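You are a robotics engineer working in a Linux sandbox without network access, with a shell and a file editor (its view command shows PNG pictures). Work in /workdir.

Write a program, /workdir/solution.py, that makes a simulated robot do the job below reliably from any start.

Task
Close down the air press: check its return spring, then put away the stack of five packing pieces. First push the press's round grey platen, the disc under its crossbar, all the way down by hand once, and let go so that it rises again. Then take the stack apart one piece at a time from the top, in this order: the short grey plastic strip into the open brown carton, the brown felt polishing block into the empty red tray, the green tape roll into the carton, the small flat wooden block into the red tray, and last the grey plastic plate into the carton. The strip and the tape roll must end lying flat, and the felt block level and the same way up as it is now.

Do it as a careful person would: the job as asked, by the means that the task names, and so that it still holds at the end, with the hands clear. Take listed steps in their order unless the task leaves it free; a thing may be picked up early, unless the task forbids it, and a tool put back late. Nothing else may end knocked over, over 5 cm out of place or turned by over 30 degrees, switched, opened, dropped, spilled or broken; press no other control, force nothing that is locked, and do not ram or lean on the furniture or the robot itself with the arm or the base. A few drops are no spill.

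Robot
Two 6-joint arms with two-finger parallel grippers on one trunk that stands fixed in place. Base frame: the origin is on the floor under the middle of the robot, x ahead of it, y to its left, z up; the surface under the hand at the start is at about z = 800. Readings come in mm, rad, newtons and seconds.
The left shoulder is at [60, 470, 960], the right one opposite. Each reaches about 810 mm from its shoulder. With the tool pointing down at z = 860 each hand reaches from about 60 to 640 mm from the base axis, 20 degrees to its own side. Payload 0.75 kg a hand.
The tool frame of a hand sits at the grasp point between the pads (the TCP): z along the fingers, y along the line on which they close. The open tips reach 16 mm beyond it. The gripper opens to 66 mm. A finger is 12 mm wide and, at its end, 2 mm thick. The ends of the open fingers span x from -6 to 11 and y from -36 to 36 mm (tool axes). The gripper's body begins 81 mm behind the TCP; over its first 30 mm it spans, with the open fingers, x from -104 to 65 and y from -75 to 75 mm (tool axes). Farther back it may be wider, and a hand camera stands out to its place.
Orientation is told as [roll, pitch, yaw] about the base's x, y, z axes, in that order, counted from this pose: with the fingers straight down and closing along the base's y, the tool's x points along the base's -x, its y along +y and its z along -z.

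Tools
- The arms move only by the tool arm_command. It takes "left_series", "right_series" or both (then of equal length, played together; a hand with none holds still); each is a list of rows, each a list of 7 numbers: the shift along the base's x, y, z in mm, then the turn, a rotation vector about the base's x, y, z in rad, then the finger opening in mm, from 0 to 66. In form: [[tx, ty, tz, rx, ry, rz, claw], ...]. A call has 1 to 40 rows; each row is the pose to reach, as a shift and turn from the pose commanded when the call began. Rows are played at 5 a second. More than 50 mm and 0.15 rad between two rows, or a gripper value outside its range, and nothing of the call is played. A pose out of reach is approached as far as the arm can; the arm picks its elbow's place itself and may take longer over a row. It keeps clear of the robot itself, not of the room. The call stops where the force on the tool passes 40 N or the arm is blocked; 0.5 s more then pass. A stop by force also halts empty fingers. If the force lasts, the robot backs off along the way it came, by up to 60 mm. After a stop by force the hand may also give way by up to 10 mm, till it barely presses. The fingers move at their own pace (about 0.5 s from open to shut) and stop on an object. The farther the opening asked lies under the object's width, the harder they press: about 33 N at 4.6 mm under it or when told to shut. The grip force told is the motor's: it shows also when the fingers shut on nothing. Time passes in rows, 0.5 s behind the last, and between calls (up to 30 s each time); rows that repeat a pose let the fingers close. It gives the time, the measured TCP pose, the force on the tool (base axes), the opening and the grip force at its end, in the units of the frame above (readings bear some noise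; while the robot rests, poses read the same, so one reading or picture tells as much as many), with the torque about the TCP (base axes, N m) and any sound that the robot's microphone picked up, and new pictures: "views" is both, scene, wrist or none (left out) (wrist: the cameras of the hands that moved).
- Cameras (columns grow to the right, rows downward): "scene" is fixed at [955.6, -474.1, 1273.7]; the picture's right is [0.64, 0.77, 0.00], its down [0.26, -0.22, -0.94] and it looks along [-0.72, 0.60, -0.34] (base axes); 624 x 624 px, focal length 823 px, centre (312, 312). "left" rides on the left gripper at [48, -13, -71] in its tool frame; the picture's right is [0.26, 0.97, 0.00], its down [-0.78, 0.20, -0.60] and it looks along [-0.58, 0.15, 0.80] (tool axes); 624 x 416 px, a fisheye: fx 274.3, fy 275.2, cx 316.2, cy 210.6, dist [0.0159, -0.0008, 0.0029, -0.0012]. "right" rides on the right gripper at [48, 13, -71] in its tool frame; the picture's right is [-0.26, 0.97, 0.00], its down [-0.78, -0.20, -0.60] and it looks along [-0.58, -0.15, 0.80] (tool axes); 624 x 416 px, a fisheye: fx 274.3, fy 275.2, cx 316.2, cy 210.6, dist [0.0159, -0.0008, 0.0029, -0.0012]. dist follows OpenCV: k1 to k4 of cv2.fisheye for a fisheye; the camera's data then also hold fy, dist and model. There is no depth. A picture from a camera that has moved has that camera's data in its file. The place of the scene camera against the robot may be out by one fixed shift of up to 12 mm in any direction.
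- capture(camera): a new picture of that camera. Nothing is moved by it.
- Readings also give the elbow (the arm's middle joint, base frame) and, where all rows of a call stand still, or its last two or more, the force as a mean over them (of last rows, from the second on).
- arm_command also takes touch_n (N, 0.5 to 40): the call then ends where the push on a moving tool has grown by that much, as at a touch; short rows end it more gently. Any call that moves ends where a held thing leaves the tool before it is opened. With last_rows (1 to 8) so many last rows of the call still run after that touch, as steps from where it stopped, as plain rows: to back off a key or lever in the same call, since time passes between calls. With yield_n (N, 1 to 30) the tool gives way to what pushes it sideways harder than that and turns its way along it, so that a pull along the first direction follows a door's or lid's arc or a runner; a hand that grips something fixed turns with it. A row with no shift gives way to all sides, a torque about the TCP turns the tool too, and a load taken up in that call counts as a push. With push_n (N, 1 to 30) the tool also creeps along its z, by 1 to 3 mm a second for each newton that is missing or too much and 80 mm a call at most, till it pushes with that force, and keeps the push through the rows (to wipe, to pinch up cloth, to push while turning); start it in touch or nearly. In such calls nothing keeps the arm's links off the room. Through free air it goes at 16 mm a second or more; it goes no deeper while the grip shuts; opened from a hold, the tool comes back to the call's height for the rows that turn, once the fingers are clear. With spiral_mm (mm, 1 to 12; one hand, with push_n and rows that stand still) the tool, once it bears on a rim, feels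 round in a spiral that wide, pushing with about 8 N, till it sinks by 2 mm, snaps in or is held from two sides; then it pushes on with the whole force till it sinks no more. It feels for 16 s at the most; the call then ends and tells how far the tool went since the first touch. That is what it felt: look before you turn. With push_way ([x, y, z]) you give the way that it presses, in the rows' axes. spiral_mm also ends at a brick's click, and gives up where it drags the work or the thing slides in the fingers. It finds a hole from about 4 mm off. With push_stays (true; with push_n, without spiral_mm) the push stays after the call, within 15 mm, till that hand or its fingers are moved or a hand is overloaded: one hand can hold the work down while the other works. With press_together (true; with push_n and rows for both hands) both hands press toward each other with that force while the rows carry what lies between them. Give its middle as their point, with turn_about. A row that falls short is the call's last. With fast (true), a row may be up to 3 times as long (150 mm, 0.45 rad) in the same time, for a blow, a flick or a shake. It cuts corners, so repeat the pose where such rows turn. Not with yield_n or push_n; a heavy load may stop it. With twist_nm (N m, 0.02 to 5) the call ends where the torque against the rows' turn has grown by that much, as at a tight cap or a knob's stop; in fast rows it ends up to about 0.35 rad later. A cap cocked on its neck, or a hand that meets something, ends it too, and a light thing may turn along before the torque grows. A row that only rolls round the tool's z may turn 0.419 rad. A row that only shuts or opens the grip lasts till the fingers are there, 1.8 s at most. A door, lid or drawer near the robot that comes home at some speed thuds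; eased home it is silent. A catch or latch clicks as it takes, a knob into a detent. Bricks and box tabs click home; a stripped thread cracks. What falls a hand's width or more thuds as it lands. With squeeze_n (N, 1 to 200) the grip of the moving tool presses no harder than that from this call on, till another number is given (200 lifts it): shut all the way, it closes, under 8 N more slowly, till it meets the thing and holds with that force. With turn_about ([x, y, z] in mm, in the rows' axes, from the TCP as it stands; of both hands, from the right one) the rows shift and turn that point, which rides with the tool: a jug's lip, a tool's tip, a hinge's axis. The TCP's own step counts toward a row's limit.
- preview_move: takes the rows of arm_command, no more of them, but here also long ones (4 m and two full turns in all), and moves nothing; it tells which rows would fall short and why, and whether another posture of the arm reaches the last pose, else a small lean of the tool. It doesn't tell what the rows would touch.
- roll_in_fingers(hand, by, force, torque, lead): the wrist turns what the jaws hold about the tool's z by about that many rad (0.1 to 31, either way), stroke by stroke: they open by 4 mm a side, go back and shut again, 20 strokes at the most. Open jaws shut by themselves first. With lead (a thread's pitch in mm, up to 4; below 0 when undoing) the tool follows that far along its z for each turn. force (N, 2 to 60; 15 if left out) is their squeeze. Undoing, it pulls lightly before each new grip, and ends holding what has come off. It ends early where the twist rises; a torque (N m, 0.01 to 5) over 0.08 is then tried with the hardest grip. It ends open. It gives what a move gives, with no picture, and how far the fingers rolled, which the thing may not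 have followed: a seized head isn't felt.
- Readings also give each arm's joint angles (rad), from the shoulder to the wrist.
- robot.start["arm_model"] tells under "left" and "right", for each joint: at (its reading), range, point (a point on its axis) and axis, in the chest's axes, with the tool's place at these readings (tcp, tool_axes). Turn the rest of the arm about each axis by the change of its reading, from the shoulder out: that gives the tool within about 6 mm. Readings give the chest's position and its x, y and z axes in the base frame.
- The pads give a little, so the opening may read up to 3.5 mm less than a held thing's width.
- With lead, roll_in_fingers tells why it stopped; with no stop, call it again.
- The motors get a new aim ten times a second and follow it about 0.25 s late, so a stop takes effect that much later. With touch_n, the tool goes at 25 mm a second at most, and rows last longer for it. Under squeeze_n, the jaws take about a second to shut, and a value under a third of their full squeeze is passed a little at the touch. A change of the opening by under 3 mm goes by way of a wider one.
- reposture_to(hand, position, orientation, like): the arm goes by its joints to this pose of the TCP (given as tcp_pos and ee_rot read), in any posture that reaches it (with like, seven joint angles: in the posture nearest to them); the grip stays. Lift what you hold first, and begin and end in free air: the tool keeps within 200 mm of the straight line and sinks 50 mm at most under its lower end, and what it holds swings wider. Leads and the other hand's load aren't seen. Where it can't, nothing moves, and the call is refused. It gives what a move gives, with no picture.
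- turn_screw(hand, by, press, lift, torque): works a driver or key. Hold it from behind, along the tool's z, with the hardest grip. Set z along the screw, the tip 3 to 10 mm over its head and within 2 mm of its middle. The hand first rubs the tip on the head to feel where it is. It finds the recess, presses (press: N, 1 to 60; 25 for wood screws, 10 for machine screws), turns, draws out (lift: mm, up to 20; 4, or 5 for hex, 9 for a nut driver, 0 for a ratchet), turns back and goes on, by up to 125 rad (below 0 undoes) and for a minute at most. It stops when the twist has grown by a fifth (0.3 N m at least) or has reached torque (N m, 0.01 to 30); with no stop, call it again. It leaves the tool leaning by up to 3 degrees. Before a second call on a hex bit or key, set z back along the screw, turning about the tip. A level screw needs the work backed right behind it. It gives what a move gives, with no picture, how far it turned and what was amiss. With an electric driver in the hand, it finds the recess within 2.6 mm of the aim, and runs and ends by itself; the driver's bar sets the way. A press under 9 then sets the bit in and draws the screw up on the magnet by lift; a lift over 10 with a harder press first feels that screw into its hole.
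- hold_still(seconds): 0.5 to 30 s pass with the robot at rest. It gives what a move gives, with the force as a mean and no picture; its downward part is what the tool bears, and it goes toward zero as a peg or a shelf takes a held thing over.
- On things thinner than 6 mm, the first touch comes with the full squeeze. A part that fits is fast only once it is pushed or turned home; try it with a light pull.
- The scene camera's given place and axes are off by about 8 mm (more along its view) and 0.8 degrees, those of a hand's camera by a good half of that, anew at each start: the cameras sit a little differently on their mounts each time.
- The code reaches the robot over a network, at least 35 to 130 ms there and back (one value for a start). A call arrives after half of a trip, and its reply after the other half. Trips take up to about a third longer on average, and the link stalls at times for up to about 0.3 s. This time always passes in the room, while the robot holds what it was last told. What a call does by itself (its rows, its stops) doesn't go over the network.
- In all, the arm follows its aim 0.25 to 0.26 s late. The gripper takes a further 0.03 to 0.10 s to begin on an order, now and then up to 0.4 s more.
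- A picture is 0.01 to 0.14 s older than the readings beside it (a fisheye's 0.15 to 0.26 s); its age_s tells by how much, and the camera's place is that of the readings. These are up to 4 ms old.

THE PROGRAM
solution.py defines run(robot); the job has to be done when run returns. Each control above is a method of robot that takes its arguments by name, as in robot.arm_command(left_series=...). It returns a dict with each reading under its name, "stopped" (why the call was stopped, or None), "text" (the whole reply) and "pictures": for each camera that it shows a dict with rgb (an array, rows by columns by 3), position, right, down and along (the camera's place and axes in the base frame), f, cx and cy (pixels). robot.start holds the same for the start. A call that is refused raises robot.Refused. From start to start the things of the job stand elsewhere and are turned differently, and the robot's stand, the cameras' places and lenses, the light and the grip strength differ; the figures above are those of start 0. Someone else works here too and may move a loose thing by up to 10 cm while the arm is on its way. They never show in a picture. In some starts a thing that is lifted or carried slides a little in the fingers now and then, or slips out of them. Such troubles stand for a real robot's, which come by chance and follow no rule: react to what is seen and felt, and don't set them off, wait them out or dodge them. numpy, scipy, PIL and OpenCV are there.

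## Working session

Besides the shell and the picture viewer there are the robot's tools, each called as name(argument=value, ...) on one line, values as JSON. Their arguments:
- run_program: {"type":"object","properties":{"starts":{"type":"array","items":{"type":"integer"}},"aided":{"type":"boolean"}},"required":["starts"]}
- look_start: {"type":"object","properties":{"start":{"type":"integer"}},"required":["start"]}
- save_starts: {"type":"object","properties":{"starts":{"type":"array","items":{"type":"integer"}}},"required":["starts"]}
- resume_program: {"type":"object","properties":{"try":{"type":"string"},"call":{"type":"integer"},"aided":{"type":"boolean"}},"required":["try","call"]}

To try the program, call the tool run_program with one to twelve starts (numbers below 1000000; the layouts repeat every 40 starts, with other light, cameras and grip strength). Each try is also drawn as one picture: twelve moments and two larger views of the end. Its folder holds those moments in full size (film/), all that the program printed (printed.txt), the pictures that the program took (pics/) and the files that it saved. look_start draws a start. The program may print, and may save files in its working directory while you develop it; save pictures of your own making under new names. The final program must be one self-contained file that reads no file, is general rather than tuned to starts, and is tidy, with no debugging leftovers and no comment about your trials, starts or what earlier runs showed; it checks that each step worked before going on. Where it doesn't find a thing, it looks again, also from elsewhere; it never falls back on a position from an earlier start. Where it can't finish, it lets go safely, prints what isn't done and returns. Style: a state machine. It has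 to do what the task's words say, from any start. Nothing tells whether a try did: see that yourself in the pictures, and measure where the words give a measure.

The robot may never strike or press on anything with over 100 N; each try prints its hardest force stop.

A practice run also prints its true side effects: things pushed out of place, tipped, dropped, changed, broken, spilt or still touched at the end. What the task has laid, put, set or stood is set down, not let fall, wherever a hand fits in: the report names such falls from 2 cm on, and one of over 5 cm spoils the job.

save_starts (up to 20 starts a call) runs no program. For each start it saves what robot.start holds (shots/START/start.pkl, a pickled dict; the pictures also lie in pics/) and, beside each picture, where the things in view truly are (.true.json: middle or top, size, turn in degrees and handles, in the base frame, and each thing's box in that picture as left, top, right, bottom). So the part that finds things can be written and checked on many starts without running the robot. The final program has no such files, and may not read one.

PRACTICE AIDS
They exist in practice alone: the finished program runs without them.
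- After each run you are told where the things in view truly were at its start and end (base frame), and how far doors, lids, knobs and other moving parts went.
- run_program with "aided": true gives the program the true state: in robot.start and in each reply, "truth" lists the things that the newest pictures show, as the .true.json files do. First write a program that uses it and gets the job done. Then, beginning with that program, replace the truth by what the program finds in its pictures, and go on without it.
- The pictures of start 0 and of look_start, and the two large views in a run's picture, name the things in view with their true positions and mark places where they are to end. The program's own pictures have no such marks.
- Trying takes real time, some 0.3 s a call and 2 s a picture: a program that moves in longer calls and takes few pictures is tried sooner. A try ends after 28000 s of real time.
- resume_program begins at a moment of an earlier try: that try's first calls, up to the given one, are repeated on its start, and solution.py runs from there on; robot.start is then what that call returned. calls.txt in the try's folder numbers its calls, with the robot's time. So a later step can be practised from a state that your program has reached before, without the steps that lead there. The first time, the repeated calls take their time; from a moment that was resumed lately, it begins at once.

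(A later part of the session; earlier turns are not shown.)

```bash
cd /workdir && cat b.sh && wc -l src/* && cat src/d_plan.py
```

```text
#!/bin/sh
cd /workdir; cat src/[a-y]_*.py src/z_debug.py > solution.py; python -m py_compile solution.py
  272 src/a_geometry.py
  215 src/b_arm.py
  459 src/c_vision.py
  338 src/d_plan.py
  300 src/e_job.py
   57 src/z_debug.py
 1641 total


# ------------------------------------------------------------------ planning

DOWN = np.diag([-1.0, 1.0, -1.0])   # the tool pointing down, its camera looking ahead
ROOMY = 30.0                        # gaps wider than this are all alike
SAFE = 14.0                         # the gap to keep on the way


def pointing(yaw, tilt, bearing):
    """Tool rotation: turned by yaw about the vertical, then its tips swung out toward a bearing."""
    return about(Z, bearing) @ about(Y, -tilt) @ about(Z, yaw - bearing) @ DOWN


def least(*values):
    """A smooth minimum, so that the second worst of several margins counts as well."""
    return -1.5 * np.logaddexp.reduce(-np.array(np.broadcast_arrays(*values)) / 1.5)


def clearance(solids, poses, obstacles, level=BENCH):
    """For each pose of the moving solids: the least gap to all that stands higher than a level."""
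    shape, poses = poses.shape[:-2], poses.reshape(-1, 4, 4)
    corners = place(poses, np.vstack([solid.corners for solid in solids]))
    low, high = corners.min((0, 1)) - ROOMY, corners.max((0, 1)) + ROOMY
    height = corners[..., 2].min(1) - level
    gap, edges = np.where(height < -1, height, ROOMY), [np.zeros((1, 3))]
    for thing in obstacles:
        for solid in thing.body:
            extent = place(thing.pose, solid.corners)
            if (extent.max(0) > low).all() and (extent.min(0) < high).all() and extent[:, 2].max() > level + 2:
                gap = np.minimum(gap, solid.distance(place(inv(thing.pose), corners)).min(1))
                points = place(thing.pose, solid.points)
                edges.append(points[((points > low) & (points < high)).all(1)])
    for part in np.array_split(np.arange(len(poses)), len(poses) // 100 + 1):
        points = place(inv(poses[part]), np.vstack(edges))
        gap[part] = np.min([gap[part]] + [solid.distance(points).min(1) for solid in solids], axis=0)
    return gap.reshape(shape)


def plan_route(arm, goal, solids, obstacles):
    """Joint path to a pose: up, across at the lowest height that clears the obstacles, and down."""
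    ends = np.array([arm.tool(), goal])
    at_ends = np.minimum(SAFE, clearance(solids, ends, obstacles) - 1)
    routes = []
    for height in ends[:, 2, 3].max() + np.arange(0, 300, 15):
        raised = arm.tool(arm.solve(shifted(ends, np.outer(height - ends[:, 2, 3], Z)), Arm.AT_EASE)[0])
        rises, sinks = norm((raised - ends)[:, :3, 3], axis=1) > 3
        legs = [(raised[0], at_ends[0])] * int(rises) + [(raised[1] if sinks else goal, SAFE)]
        path, shortfall = arm.joints[None], 0
        for pose, wanted in legs + [(goal, at_ends[1])] * int(sinks):
            leg = arm.path_to(pose, 22, path[-1])
            path = np.vstack([path, leg])
            shortfall += max(wanted - clearance(solids, arm.tool(leg), obstacles).min(), 0)
        routes.append((shortfall + 0.02 * height, path[1:]))
        if not shortfall:
            break
    return min(routes, key=lambda route: route[0])[1]


class Push:
    """A way to push the platen with one finger of the open hand, clear of the rest of the press.

    This near to full reach, the friction of a sinking arm reads as a force that, on top of the
    spring's, trips the force stop. So the push is made in strokes of the waist and the wrist, and
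    the arm sinks between them, while the finger merely holds the platen. The numbers of a push are
    the finger's side and its spot on the platen (along and across the crossbar); at a stroke's end,
    the hand's swing about the line from the shoulder and its roll; how much more it is rolled at a
    stroke's start; and the elbow's bend at the end.
    """

    SPREAD = np.array([0, 3, 2, 0.15, 0.2, 0.2, 0.08])
    LEAST_BEND, LEAST_SWING, LEAST_RIM = 0.28, 0.4, 4.5
    TOUCH = PLATEN_TOP + 3.5    # height of the fingertip's middle when it meets the platen
    STROKE, SHORTEST = 40.0, 24.0   # the length of a stroke, at the most and at the least
    POLE_GAP = 46.0
    LEAD = 0.12     # under the load, the shoulder's aim is so far ahead of it
    GIVE = 8.0      # by about so much the arm gives way under the spring in the last stroke
    PACE = 5.7      # mm of a stroke in one row
    FLEX = 0.16     # by so much the arm stretches per mm of a stroke, so that the elbow's friction helps
    PULL = 0.06     # slant of the load per mm by which the finger has strayed
    LIFT = 0.05     # and by so much the shoulder lifts the wrist, so that its friction helps too
    CHECKS = np.array([[-35, -15, 0, 19, 38, 32, 44, 53, 62, PLATEN_STROKE],    # depths on the way down,
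                       [1, 1, 1, 0.5, 0, 1, 0.68, 0.42, 0.2, 0]])       # and the share of a stroke to go

    def __init__(self, arm, press, side, flank):
        self.arm, self.press = arm, press
        self.goal = PLATEN_STROKE + self.GIVE   # the depth that the last stroke aims at
        self.boost = 0.0    # force that the spring has been found to need beyond the usual
        guesses = grid([side], [0], [23 * flank], np.arange(-1.6, 1.6, 0.15), circle(24) - np.pi, [0], [0.45, 0.7])
        self.refine(np.stack(guesses, 1), np.geomspace(1, 0.15, 14))

    def refine(self, guesses, scales):
        def mutate(numbers, scale):
            return numbers + scale * self.SPREAD * RANDOM.normal(size=numbers.shape)

        self.numbers = evolve(guesses, lambda numbers, _: self.rate(numbers), mutate, scales, 12, 12)
        self.merit = self.rate(self.numbers[None])[0]

    def update(self):
        """Adapt the push to what has been seen."""
        self.refine(self.numbers[None], np.geomspace(0.4, 0.1, 12))

    def stand_off(self, distance):
        return self.poses([-35], self.STROKE)[0] @ frame(-distance * Z)

    def poses(self, depths, to_go=0, numbers=None):
        """Tool poses at these depths (below 0: over the platen) with so much of a stroke to go."""
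        numbers = self.numbers if numbers is None else numbers
        side, along, across, swing, roll, more_roll, bend = numbers.T[..., None]
        arm, (depths, to_go) = self.arm, np.broadcast_arrays(depths, to_go)
        lever = place(nudged(frame(), arm.errors[Arm.HAND]), self.fingertip(side)) + arm.hand * Z
        lever = lever @ turn(arm.errors[Arm.HAND][3:])

        def triangle(depth, stretch):
            """Shoulder, wrist and fingertip; the wrist's height is middle + radius * cos(swing)."""
            spot = np.broadcast_arrays(along, across * (1 - (depth + 12).clip(max=0) / 60), self.TOUCH - depth)
            spot = place(self.press.pose, np.stack(spot, -1) @ about(Z, BAR_ANGLE).T)
            x, y, z = np.moveaxis(spot - place(arm.base(arm.errors), arm.shoulder), -1, 0)
            span, length = np.sqrt(x * x + y * y + z * z), norm(lever, axis=-1)
            slope = np.arccos(z / span)
            kink = np.arccos(np.clip((span ** 2 + length ** 2 - stretch ** 2) / (2 * span * length), -1, 0.999))
            return (frame(spot, about(Z, np.arctan2(y, x)) @ about(Y, slope)), kink,
                    z - length * np.cos(slope) * np.cos(kink), length * np.sin(slope) * np.sin(kink))

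        stretch = (arm.upper + arm.fore) * np.cos(bend / 2)
        *_, middle, radius = triangle(depths + to_go, stretch)
        stretch = stretch - self.FLEX * to_go
        more_bend = 2 * np.arccos(stretch / (arm.upper + arm.fore)) - bend
        wrist = middle + radius * np.cos(swing) - arm.fore * more_bend - self.LIFT * to_go
        tip, kink, middle, radius = triangle(depths, stretch)
        swing = np.sign(swing) * np.arccos(np.clip((wrist - middle) / radius, -1, 1))
        rotation = about(Z, swing) @ about(Y, kink) @ about(Z, roll + more_roll * to_go / self.STROKE)
        return tip @ frame(0 * Z, rotation @ turn(np.cross(unit(lever), Z))) @ frame(-self.fingertip(side))

    @staticmethod
    def fingertip(side, opening=WIDE_OPEN):
        return TIP + np.multiply.outer(side, Y * opening / 2)

    def rate(self, numbers):
        poses = self.poses(self.CHECKS[0], self.CHECKS[1] * self.STROKE, numbers)
        hand = self.arm.solids(WIDE_OPEN)
        fingers, body = (clearance(part, poses, [self.press], BENCH + 62).min(1) for part in (hand[:2], hand[2:]))
        wrists, pole = place(poses, -self.arm.hand * Z), place(self.press.pose, POLE)
        wrists, pole = ((point - place(self.arm.base(self.arm.errors), self.arm.shoulder)) * (1, 1, 0) for point in (wrists, pole))
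        self.lat = abs(np.cross(unit(wrists), pole)[..., 2])
        body = np.minimum(body, self.lat.min(1) - self.POLE_GAP)
        rim = PLATEN_RADIUS - norm(numbers[:, 1:3] - (2, 0), axis=1)
        (joints, spare), slack = self.arm.solve(poses), numbers[:, 6] - self.LEAST_BEND
        musts = [spare.min(1), 300 * (self.arm.limits[1, 1] - self.LEAD - joints[:, -1, 1]), body + 1,
                 rim - self.LEAST_RIM, 100 * slack, 30 * (abs(numbers[:, 3]) - self.LEAST_SWING)]
        shortfall = np.minimum(musts, 0).sum(0)
        sweep = norm(twist_between(poses[:, 2], poses[:, -1])[:, 3:], axis=1)
        return least(1.6 * fingers, body, 1.2 * rim, 2 + 20 * slack) + 2 * shortfall - 3 * sweep

    def spot(self):
        """Where the finger is, in the press's frame."""
        return place(inv(self.press.pose) @ self.arm.tool(), self.fingertip(self.numbers[0], self.arm.opening))

    def depth(self):
        """How far the finger has the platen pushed in."""
        return self.TOUCH - self.spot()[2]

    def is_on_platen(self):
        return norm(self.spot()[:2]) < PLATEN_RADIUS and self.depth() < PLATEN_STROKE + 7

    def is_bearing(self):
        """Whether the finger is on the platen and bears a load."""
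        reach = unit(self.arm.reach(self.arm.joints))
        return self.is_on_platen() and self.arm.force @ unit(Z - reach[2] * reach) > 12

    def withdraw(self):
        """Let the platen up gently and lift the finger off it."""
        for _ in range(3):
            with suppress(Blocked):
                if self.depth() > 15:
                    self.glide(-5, self.STROKE)
                if self.depth() < 15:
                    return self.glide(-35, self.STROKE)
        raise Blocked("the finger does not come off the platen")

    def glide(self, depth, to_go):
        """Move to a pose of the push without pushing on; a platen that is in follows the finger."""
        now, options = self.depth(), np.arange(self.STROKE + 1)
        wound = options[np.argmin(norm(self.arm.solve(self.poses(now, options))[0] - self.arm.joints, axis=1))]
        rows = int(max(abs(depth - now), abs(to_go - wound)) / 7) + 1
        depths, to_go = np.linspace((now, wound), (depth, to_go), rows + 1)[1:].T
        forces = (depths > -0.1) * (9 + 0.13 * depths) * self.is_on_platen()
        self.bear(depths, to_go, forces, sinks=depth + to_go[-1] > now + wound - 10)

    def stroke(self):
        """Wind the arm up with the finger on the platen, then push on as far as one stroke goes."""
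        start = np.clip(self.depth() + 2, 0, self.goal - self.SHORTEST)
        end = min(start + self.STROKE, self.goal)
        self.glide(start, end - start)
        depths = np.linspace(start, end, round((end - start) / self.PACE) + 1)[1:]
        self.bear(depths, end - depths, 24 + self.boost + 0.09 * depths)
        self.boost = np.clip(self.boost + 0.3 * (min(end - 2, PLATEN_STROKE + 2) - self.depth()), -1, 4)

    def bear(self, depths, to_go, forces, sinks=False):
        """Move while pressing on the platen, at a slant that works a strayed finger back to its spot."""
        stray = (self.spot() - about(Z, BAR_ANGLE) @ self.numbers[1:4]) * (1, 1, 0)
        loads = np.outer(forces, Z + (self.PULL * stray).clip(-0.25, 0.25))
        poses = shifted(self.poses(depths, to_go), 0 if self.is_on_platen() else stray)
        path = self.arm.solve(poses, reserve=2)[0]
        self.arm.lean(path, self.fingertip(self.numbers[0]), loads, sinks)


def grasps(piece, width):
    """Tool poses, in the piece's frame, that take it from above where it has this width."""
    poses = [np.zeros((0, 4, 4))]
    pitch = np.linspace(-0.9, 0.9, 13)
    for axis, middle, span in piece.grips:
        down = -piece.pose[2, :3]
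        if span == width and abs(axis @ down) < 0.7:
            down = unit(down - axis * (axis @ down))
            thickness = np.ptp(piece.corners @ down)
            depth = np.minimum(thickness / 2 - min(0.2 * thickness, 4) - 5 * abs(np.sin(pitch)), 8)
            poses.append(frame(middle, np.c_[np.cross(axis, down), axis, down] @ about(Y, pitch))
                         @ frame(np.outer(depth / np.cos(pitch), Z) - TIP))
    return np.concatenate(poses)


class Transfer:
    """A way for one arm to take a piece and to lay it in a container, right way up.

    Its numbers are the index of the grasp, and the piece's x, y and yaw in the container.
    """

    SPREAD = np.array([0.7, 8, 8, 0.3])
    APPROACH_GAP, RELEASE_GAP = 16.0, 9.0     # by so much the fingers are wider than the piece

    def __init__(self, world, arm, width, piece, container, follower):
        self.world, self.arm, self.width = world, arm, width
        self.piece, self.container, self.follower = piece, container, follower
        self.opening = min(width + self.APPROACH_GAP, WIDE_OPEN)
        self.grasps, self.merit, self.origin = grasps(piece, width), -np.inf, piece.pose
        self.grasps = self.grasps[self.strain(piece.pose @ self.grasps) < 10] if len(self.grasps) else []
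        if len(self.grasps):
            poses = piece.pose @ self.grasps
            gaps = clearance(arm.solids(self.opening), poses, self.obstacles(), piece.bottom())
            self.costs = self.strain(poses) + np.maximum(5 - gaps, 0) + 2 * np.arccos(-poses[:, 2, 2].clip(-1, 1))
            self.choose_spot()

    def obstacles(self):
        return [thing for thing in self.world.standing() if thing is not self.piece]

    def contents(self):
        return [thing for thing in self.world.contents(self.container) if thing is not self.piece]

    def strain(self, poses):
        """What it costs to work at, and over, poses that are near the limits of the arm."""
        spare = np.minimum(*self.arm.solve(np.array([poses, shifted(poses, 55 * Z)]))[1])
        return 0.1 * np.maximum(40 - spare, 0) + np.maximum(12 - spare, 0)

    def choose_spot(self):
        """Search the whole container: its floor or, failing that, the top of what it holds."""
        for self.on_top in (False, True):
            limits = np.r_[len(self.grasps) / 2, self.container.size[:2] / 2 - 30, np.pi]
            guesses = RANDOM.uniform(-limits, limits, (1500, 4)) + (limits[0] - 0.5, 0, 0, 0)
            self.refine(guesses, np.geomspace(1, 0.1, 9), 30)
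            if self.gaps(self.numbers[None])[0].min() > 1 or not (self.contents() and self.piece.may_lean):
                break

    def update(self):
        """Adapt the spot to how the piece really sits in the hand, and to what has been seen."""
        self.grasps, self.costs = inv(self.piece.pose)[None], np.zeros(1)
        merit = self.merit
        self.refine(self.numbers[None], np.geomspace(0.4, 0.05, 6), 8)
        if self.merit < min(merit - 1, 1):
            self.choose_spot()

    def refine(self, guesses, scales, keep):
        def mutate(numbers, scale):
            return numbers + scale * self.SPREAD * RANDOM.normal(size=numbers.shape)

        self.numbers = evolve(guesses, lambda numbers, _: self.rate(numbers), mutate, scales, keep, 7)
        self.merit = self.rate(self.numbers[None])[0]

    def level(self):
        """The height at which the piece comes to rest."""
        return max([self.container.bottom() + 3] + [thing.top() for thing in self.contents() if self.on_top])

    def chosen(self, numbers):
        return np.rint(numbers[..., 0]).astype(int).clip(0, len(self.grasps) - 1)

    def spots(self, numbers):
        middles = place(self.container.pose, numbers[..., 1:] * (1, 1, 0))
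        middles[..., 2] = self.level() + self.piece.size[2] / 2
        return frame(middles, about(Z, numbers[..., 3] + heading(self.container.pose)))

    def wall_gap(self, spots):
        corners = place(inv(self.container.pose) @ spots, self.piece.corners)
        return (self.container.size / 2 - WALL - abs(corners))[..., :2].min((1, 2))

    def gaps(self, numbers):
        """The gaps around the piece and around the hand that lets go of it."""
        spots = self.spots(numbers)
        hand = self.arm.solids(min(self.width + self.RELEASE_GAP, WIDE_OPEN))
        return (np.minimum(self.wall_gap(spots), clearance(self.piece.body, spots, self.contents(), self.level())),
                clearance(hand, spots @ self.grasps[self.chosen(numbers)], self.obstacles(), self.level()))

    def rate(self, numbers):
        spots, chosen, contents = self.spots(numbers), self.chosen(numbers), self.contents()
        margin = ROOMY
        if self.on_top and contents:    # near the middle of what is to carry it
            middle = np.average([thing.pose[:2, 3] for thing in contents], 0, [thing.size.prod() for thing in contents])
            margin = 12 - 0.5 * norm(spots[:, :2, 3] - middle, axis=1)
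        elif self.follower and not contents:    # leave a corner free for the piece that follows
            radius, *corner = grid(np.arange(25, 50, 1.5), (-1, 1), (-1, 1), [0])
            centres = np.stack(corner, 1) * (self.container.size / 2 - 2.5 - radius[:, None])
            centres = place(inv(spots) @ self.container.pose, centres) * (1, 1, 0)
            margin = np.minimum(self.piece.body[0].distance(centres), radius).max(1)
            margin -= norm(self.follower.corners[:, :2], axis=1).max()
        return least(*self.gaps(numbers), margin, 10) - self.costs[chosen] - self.strain(spots @ self.grasps[chosen])

    def grasp_pose(self):
        return self.piece.pose @ self.grasps[self.chosen(self.numbers)]

    def release_pose(self):
        return self.spots(self.numbers) @ self.grasps[self.chosen(self.numbers)]

    def rim_pose(self):
        """Over the spot, with the piece's underside just below the container's rim."""
        return shifted(self.release_pose(), max(self.container.top() - 6 - self.level(), 7) * Z)

    def entry_pose(self):
        """As far beside the rim pose as gives the most room for passing the rim."""
        shifts = np.stack(grid(*[np.linspace(-10, 10, 9)] * 2, [0]), 1)
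        poses = shifted(self.rim_pose(), shifts)
        gaps = least(clearance(self.arm.solids(self.width), poses, self.obstacles()),
                     self.wall_gap(poses @ self.piece.pose), SAFE)
        return poses[np.argmax(gaps - 0.2 * norm(shifts, axis=1))]

    def hover_pose(self):
        return shifted(self.entry_pose(), (SAFE + 9) * Z)

    def is_gripped(self):
        return -5 < self.arm.opening - self.width < 7
```

```bash
cd /workdir && cat src/e_job.py && cat tmp/exp18.py && cat src/z_debug.py
```

```text
# ------------------------------------------------------------------ the job

class Job:
    """The state machine. Each state is a method that checks its own work and gives the next one."""

    SURVEY = [(290, 100, 1050, 0.0, 0.0), (270, 250, 1020, 0.7, 0.1), (330, 150, 1000, 1.5, 0.0),
              (280, -30, 1020, -0.8, 0.1), (340, 60, 1010, -0.2, 0.45)]     # x, y outward, z, yaw, tilt
    HOVER = 45.0        # height over a grasp from which it is checked
    PATIENCE = 6        # setbacks allowed in one step

    def __init__(self, robot):
        self.robot = robot
        self.arms = [Arm(robot, "right"), Arm(robot, "left")]
        self.press = make_press()
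        tray = make_container("red tray", 150, 130, 32, "red")
        carton = make_container("carton", 118, 118, 45, "brown")
        self.steps = [(make_block("strip", 86, 18, 16, "grey"), carton), (make_felt_block(), tray),
                      (make_tape_roll(), carton), (make_block("wooden block", 43, 50, 8, "brown"), tray),
                      (make_block("plate", 87, 51, 15, "grey", may_lean=True), carton)]
        self.containers = [tray, carton]
        self.pieces = [piece for piece, _ in self.steps]
        self.world = World(self.arms, self.containers + self.pieces + [self.press])
        self.arm = self.push = self.transfer = None
        self.pushed, self.setbacks, self.complaints = False, 0, []

    def run(self):
        state = self.survey
        while state:
            try:
                state = state()
            except (Setback, self.robot.Refused) as trouble:
                print(f"Setback in '{state.__name__}': {trouble}")
                self.setbacks += 1
                state = self.recover if self.setbacks < self.PATIENCE + 3 else None
        undone = ["the platen is not pushed all the way down"] * (not self.pushed) + self.complaints
        undone += [f"the {piece.name} is not laid in the {container.name}" for piece, container in self.steps]
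        print("Not done: " + "; ".join(undone) + "." if undone else "The job is done.")

    # ---- moves and looks that the states share

    def held(self):
        return next((thing for thing in self.world.known() if thing.holder), None)

    def travel(self, pose, claw=None, arm=None):
        arm, held = arm or self.arm, self.held()
        solids = arm.solids(max(arm.opening, claw or 0))
        if held and held.holder is arm:
            solids = solids + [Solid(place(held.pose, held.body[0].corners), step=100)]
        arm.follow(plan_route(arm, pose, solids, self.world.standing()), claw)

    def is_near(self, pose):
        return norm(twist_between(self.arm.tool(), pose) / FREE) < 12

    def park(self, arm):
        pose = frame((250, 450 * arm.side, 1100), DOWN)
        if norm((arm.tool() - pose)[:3, 3]) > 40:
            self.travel(pose, arm=arm)

    def use(self, arm):
        self.arm = arm
        for other in self.arms:
            if other is not arm:
                self.park(other)

    def look(self, *wanted):
        """Take in a picture, which must show the wanted things. Tells whether one has moved."""
        view, held = self.arm.photograph(), self.held()
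        if held:
            if not self.transfer.is_gripped():
                raise Setback(f"the {held.name} is not in the hand")
            self.world.doubt(held, SLIP)
        moved = [self.world.has_moved(view, thing) for thing in wanted if thing is not self.press]
        verdicts = self.world.observe(view)
        for thing in wanted:
            if thing is not held and not verdicts.get(thing):
                self.world.forget(thing, *self.world.contents(thing))
                raise Setback(f"the {thing.name} is not seen where it should be")
        return any(moved)

    # ---- finding things

    def survey(self):
        """Look over the bench with each hand in turn, till all is found and both are calibrated."""
        world, views = self.world, []
        for arm in self.arms:
            if arm.calibrated and not self.missing():
                continue
            self.use(arm)
            own, elsewhere = [], min(self.setbacks, 1) * RANDOM.uniform(-1, 1, 3) * (40, 60, 0)
            for x, y, z, yaw, tilt in self.SURVEY:
                rotation = pointing(-arm.side * yaw, tilt, -0.3 * arm.side)
                self.travel(frame(elsewhere + (x, arm.side * y, z), rotation), WIDE_OPEN)
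                own.append(arm.photograph())
            if not arm.calibrated:
                world.align_camera(own)
                if not world.known():
                    world.find_container(own, self.containers[self.setbacks % 2])
            arm.calibrated |= world.calibrate(own, self.containers)
            if arm.calibrated:
                views += own
                self.find_missing(views)
        if self.missing() or not all(arm.calibrated for arm in self.arms):
            raise Setback("not found: " + ", ".join(thing.name for thing in self.missing() or self.containers))
        return self.next_step

    def missing(self):
        needed = {thing for step in self.steps for thing in step} | {self.press}
        return [thing for thing in self.world.things if thing.pose is None and thing in needed]

    def find_missing(self, views):
        world, stacked = self.world, [piece for piece, _ in self.steps]
        for container in self.containers:
            if container.pose is None:
                world.find_container(views, container)
        if self.press.pose is None:
            world.find_press(views, self.press)
        if not all(arm.calibrated for arm in self.arms):
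            return
        if any(piece.pose is None for piece in stacked):
            world.forget(*stacked)
            any(world.find_stack(views, stacked[top:]) for top in range(len(stacked) - 1))
        for piece in self.pieces[::-1]:
            if piece.pose is None:
                tops = [other.top() for other in self.pieces if other.pose is not None]
                world.find_piece(views, piece, [BENCH, BENCH + 3] * 2 + tops)

    def next_step(self):
        if not self.pushed:
            return self.approach_platen
        if self.steps and self.is_laid(*self.steps[0]):
            self.steps.pop(0)
            self.setbacks = 0
        return self.choose_grasp if self.steps else self.finish

    @staticmethod
    def is_laid(piece, container):
        """Whether a piece lies well in a container. If it really leans, its middle is raised too."""
        raised = piece.pose[2, 3] - piece.size[2] / 2 - container.bottom() - WALL
        level = piece.pose[2, 2] > np.cos(0.4 if raised < 4 or piece.may_lean else 0.13)
        return level and container.holds(piece) and piece.top() < container.top() + 9

    # ---- the press

    def approach_platen(self):
        push = max((Push(arm, self.press, side, flank) for arm in self.arms
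                    for side in (-1, 1) for flank in {1, arm.side}), key=lambda push: push.merit)
        self.use(push.arm)
        self.travel(push.stand_off(90), WIDE_OPEN)
        self.look(self.press)
        push.update()
        self.arm.move(push.stand_off(8), 10)
        self.look(self.press)
        push.update()
        self.push = push
        self.arm.move(push.poses([-9], push.STROKE)[0], 8, within=2.5)
        return self.push_platen

    def push_platen(self):
        """Stroke on till the finger holds the platen down on its stop."""
        push, leeway = self.push, 2.0
        for _ in range(40):
            try:
                push.stroke()
            except Blocked:     # the spring has pushed the hand back; after a thud, it had pressed too hard
                push.goal -= 1.5 * ("thud" in self.arm.heard)
            else:
                to_go = PLATEN_STROKE - push.depth()
                leeway += 2 * ("thud" in self.arm.heard)
                if to_go < leeway and push.is_bearing():
                    self.pushed, self.setbacks = True, 0
                    return self.release_platen
                leeway += 0.5 * (to_go < 4)     # if stroke after stroke ends here, this is the stop
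                push.goal = min(push.goal + 1, PLATEN_STROKE + push.GIVE)
            if not push.is_on_platen():
                raise Setback("the finger is not on the platen")
        raise Setback("the platen does not go all the way down")

    def release_platen(self):
        self.push.withdraw()
        if self.world.platen_is_down(self.arm.photograph(), self.press):
            self.complaints.append("the platen has not risen again")
        self.arm.move(self.push.stand_off(90), 12)
        self.push = None
        return self.next_step

    # ---- the stack

    def choose_grasp(self):
        (piece, container), *later = self.steps
        follower = next((other for other, target in later if target is container), None)
        self.transfer = max((Transfer(self.world, arm, width, piece, container, follower)
                             for arm in self.arms for width in {grip[2] for grip in piece.grips}),
                            key=lambda transfer: transfer.merit - 0.1 * transfer.width)
        if self.transfer.merit < -15:
            raise Setback(f"no way is found to bring the {piece.name} into the {container.name}")
        self.use(self.transfer.arm)
        return self.reach

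    def reach(self):
        transfer, piece = self.transfer, self.transfer.piece
        self.travel(shifted(transfer.grasp_pose(), self.HOVER * Z), transfer.opening)
        self.world.doubt(piece, 3 * FLAT)
        if self.look(piece):
            return self.choose_grasp
        self.arm.move(shifted(transfer.grasp_pose(), (min(piece.size[2], 24) + 6) * Z), 10, within=2.5)
        self.world.doubt(piece, FLAT)
        if self.look(piece):
            return self.choose_grasp
        return self.grasp

    def grasp(self):
        arm, piece = self.arm, self.transfer.piece
        arm.move(self.transfer.grasp_pose(), 6, within=1.5)
        arm.grip(self.transfer.width - 8, rows=5)
        if not self.transfer.is_gripped():
            raise Setback(f"the fingers did not close on the {piece.name}")
        self.transfer.origin = piece.pose
        self.world.put(piece, inv(arm.tool()) @ piece.pose, FREE, holder=arm)
        return self.lift

    def lift(self):
        self.arm.move(shifted(self.arm.tool(), 22 * Z), 6)
        self.look(self.transfer.piece)
        self.transfer.update()
        return self.carry

    def carry(self):
        transfer = self.transfer
        for _ in range(5):
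            if transfer.merit < -12:
                break
            self.travel(transfer.hover_pose())
            self.look(transfer.piece, transfer.container)
            transfer.update()
            if self.is_near(transfer.hover_pose()):
                return self.set_down
        raise Setback(f"no room is found in the {transfer.container.name}")

    def set_down(self):
        arm, transfer = self.arm, self.transfer
        arm.move(transfer.hover_pose(), 8, within=2.5)
        arm.move(transfer.entry_pose(), 6)
        arm.move(transfer.rim_pose(), 6, within=2.5)
        arm.move(shifted(transfer.release_pose(), 7 * Z), 6)
        self.world.doubt(transfer.container, FLAT)
        self.look(transfer.piece)
        transfer.update()
        if not self.is_near(shifted(transfer.release_pose(), 7 * Z)):
            self.setbacks += 1
            arm.move(shifted(arm.tool(), 50 * Z), 8)
            return self.carry if self.setbacks < self.PATIENCE else self.recover
        arm.move(shifted(transfer.release_pose(), Z), 4)
        self.let_go()
        return self.inspect

    def let_go(self):
        arm, piece = self.arm, self.held()
        self.world.put(piece, arm.tool() @ piece.pose, 2 * FREE)
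        arm.grip(self.transfer.width + Transfer.RELEASE_GAP, rows=4)
        arm.move(shifted(arm.tool(), 65 * Z), 9)

    def inspect(self):
        piece, container = self.steps[0]
        self.world.doubt(container, 2 * FLAT)
        if self.look(container, piece) or not self.is_laid(piece, container):
            self.world.forget(piece, container, *self.world.contents(container))
            raise Setback(f"the {piece.name} does not seem to lie well in the {container.name}")
        return self.next_step

    # ---- setbacks and the end

    def recover(self):
        """Free the hand, laying back what it holds, and then look over the bench again."""
        arm, held = self.arm, self.held()
        arm.raise_elbow()
        if self.push:
            self.push.withdraw()
            arm.move(self.push.stand_off(90), 8)
            self.push = None
        elif held and self.transfer.is_gripped():
            back = self.transfer.origin @ inv(held.pose)
            self.travel(shifted(back, 22 * Z))
            arm.move(back, 5, within=2.5)
            self.let_go()
        else:
            if held:
                self.world.forget(held)
            arm.grip(arm.opening + Transfer.RELEASE_GAP)
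            arm.move(shifted(arm.tool(), max(BENCH + 140 - arm.tool()[2, 3], 5) * Z), 10)
        return self.survey if self.setbacks < self.PATIENCE else self.finish

    def finish(self):
        for arm in sorted(self.arms, key=lambda arm: arm is not self.arm):
            self.park(arm)


def run(robot):
    Job(robot).run()

real_push=Job.push_platen
def push_platen(job):
    a=job.arm;p=job.push;out=[]
    def do(f,*x,**k):
        try: f(*x,**k);return True
        except Setback as e: return False
    def short(ok):
        u=unit(a.reach(a.joints));t=unit(np.cross(Z,u));o=p.spot()@about(Z,BAR_ANGLE)
        return '%.0f@%.0f F%.0f,%.0f'%(p.depth(),o[1],u@a.force,np.cross(u,t)@a.force)+'T'*('thud' in LOG[-1]['text']) if ok else 'X%s/%d'%((LOG[-1]['stopped'] or '')[15:17].strip(),len(LOG[-1]['args'][a.name+'_series']))+'T'*('thud' in LOG[-1]['text'])+'@%.0f'%o[1]
    def stroke():
        try: Push.stroke(p);out.append(short(True))
        except Setback: out.append(short(False));raise
    p.stroke=stroke;n0=p.numbers.copy()
    for rep in range(REPS):
      for v in VARIANTS:
        p.numbers=n0.copy();vars(p).update(v);out.clear();p.boost=0;p.goal=70+p.GIVE;p.update()
        for i in range(4):
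            if do(a.move,p.poses([-9],40)[0],8,within=2.5): break
        ok=do(real_push,job)
        true=[t['now'] for t in job.robot.r.capture(camera=a.name).get('truth',[]) if t['name']=='press platen']
        n1=len(LOG);ok=ok and do(p.withdraw)
        say('R',*v.values(),'|'.join(out),true,'W%d'%sum(bool(l['stopped']) for l in LOG[n1:]),'' if ok else 'FAIL')
        if not ok:
            for i in range(3):
                if do(job.recover): break
            job.push=p;do(job.travel,p.stand_off(90));do(a.move,p.stand_off(8),10)
        if len(LOG)>240: return
Job.push_platen=push_platen


# ---- development only
import pickle, time, traceback, builtins
np.set_printoptions(precision=1, suppress=True, linewidth=200)
CLOCK = [0, time.time()]; LOG = []; JOB = []; SNAP = {}
class Spy:
    def __init__(s, robot):
        s.r = robot; s.start = robot.start; s.Refused = robot.Refused; LOG.append(dict(robot.start, call='start'))
    def __getattr__(s, name):
        def f(**k):
            t0 = time.time(); r = getattr(s.r, name)(**k); CLOCK[0] += time.time() - t0; LOG.append(dict(r, call=name, args=k))
            if r['stopped'] or 'reach' in r['text']: say('STOP', (r['stopped'] or 'reach')[:130].replace('the force on the tool passed its limit','F').split('(the read')[0], len(k.get('left_series', k.get('right_series', ()))))
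            for l in r['text'].split('\n'):
                if 'sound' in l or 'heard' in l: say('SOUND', l[:100])
            if r.get('pictures') and JOB: snap('pre')
            return r
        return f
NOTES = open('notes.txt', 'w')
def say(*a): builtins.print(len(LOG) - 1, *a, file=NOTES, flush=True)
def print(*a): say('PRINT', *a); builtins.print(len(LOG) - 1, str(*a)[:110])
def snap(key):
    w = JOB[0].world
    SNAP[len(LOG) - 1, key] = dict(cov=w.cov.copy(), errors=[a.errors.copy() for a in w.arms], cast=[a.lens.cast for a in w.arms], last=[a.last_look for a in w.arms], poses=[t.pose for t in w.things], holders=[t.holder and t.holder.name for t in w.things], steps=len(JOB[0].steps))
def wrap(cls, name, after):
    f = getattr(cls, name)
    @__import__("functools").wraps(f)
    def g(s, *a, **k):
        r = f(s, *a, **k); after(s, r, *a); return r
    setattr(cls, name, g)
def brief(P): return 'None' if P is None else '%s y%.0f t%.0f' % (P[:3, 3], np.degrees(np.arctan2(P[1, 0], P[0, 0])), np.degrees(np.arccos(min(P[2, 2], 1))))
DEG = np.array([1, 1, 1, 57.3, 57.3, 57.3])
wrap(Job, '__init__', lambda s, r, *a: JOB.append(s))
wrap(Job, 'survey', lambda s, r: say('survey', '; '.join(t.name[:5] + brief(t.pose) for t in s.world.things[:3] + s.world.things[-1:]), 't%.0f' % LOG[-1]['time']))
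wrap(World, 'shows', lambda s, r, v, t, p: say('locate', t.name, len(v), r, brief(p), s.tally(v, t, p[None])[:, 0].round()))
wrap(World, 'platen_is_down', lambda s, r, v, p: say('PLATEN down', r))
wrap(World, 'has_moved', lambda s, r, v, t: r and say('MOVED', t.name, brief(t.pose)))
def _obs(s, r, v, things=None):
    snap('post')
    if things is None: say(' look', ' '.join('%s%s%.0f/%.0f' % ((t.name[:2], ':' if r[t] else '!') + tuple(np.ravel(v.evidence(t, (s.to_camera(v, t.holder) @ t.pose)[None])))) for t in r), *[twist_between(GRIP[0], t.pose) * DEG for t in s.things if t.holder])
wrap(World, 'observe', _obs)
wrap(Job, 'approach_platen', lambda s, r: say('push', s.arm.name, '%.1f' % s.push.merit, s.push.numbers * [1, 1, 1, 57, 57, 57, 100]))
def _bear(p, r, *x):
    a = p.arm; u = unit(a.reach(a.joints)); o = place(inv(p.press.pose) @ a.tool(), p.fingertip(p.numbers[0])) @ about(Z, BAR_ANGLE)
    say(' d%.1f at %.0f,%.0f F%.0f,%.0f' % (p.depth(), *o[:2], u @ a.force, unit(Z - u[2] * u) @ a.force))
wrap(Push, 'bear', _bear)
wrap(Job, 'choose_grasp', lambda s, r: say('PLAN', s.transfer.piece.name, s.arm.name, 'w%d m%.1f' % (s.transfer.width, s.transfer.merit), brief(s.transfer.grasp_pose() @ frame(rotation=DOWN))))
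GRIP = [None]
def _grasp(s, r):
    t = s.transfer; GRIP[0] = t.piece.pose; say(' grasp w%.1f' % s.arm.opening, 'miss', place(s.arm.tool(), TIP) - place(t.origin @ t.grasps[t.chosen(t.numbers)], TIP))
wrap(Job, 'grasp', _grasp)
wrap(Job, 'inspect', lambda s, r: say(' laid', brief(s.transfer.piece.pose), 'cont', brief(s.transfer.container.pose), 'off', twist_between(s.transfer.spots(s.transfer.numbers), s.transfer.piece.pose) * DEG, 'gaps', np.ravel(s.transfer.gaps(s.transfer.numbers[None])), 't%.0f' % LOG[-1]['time']))
real_run = run
def run(robot):
    try: real_run(Spy(robot))
    except Exception: say(traceback.format_exc()); builtins.print(traceback.format_exc()[-500:])
    finally: say('wall robot %.0f all %.0f cpu %.0f' % (CLOCK[0], time.time() - CLOCK[1], time.process_time())); pickle.dump(LOG, open('log.pkl', 'wb')); pickle.dump(SNAP, open('snap.pkl', 'wb'))
```

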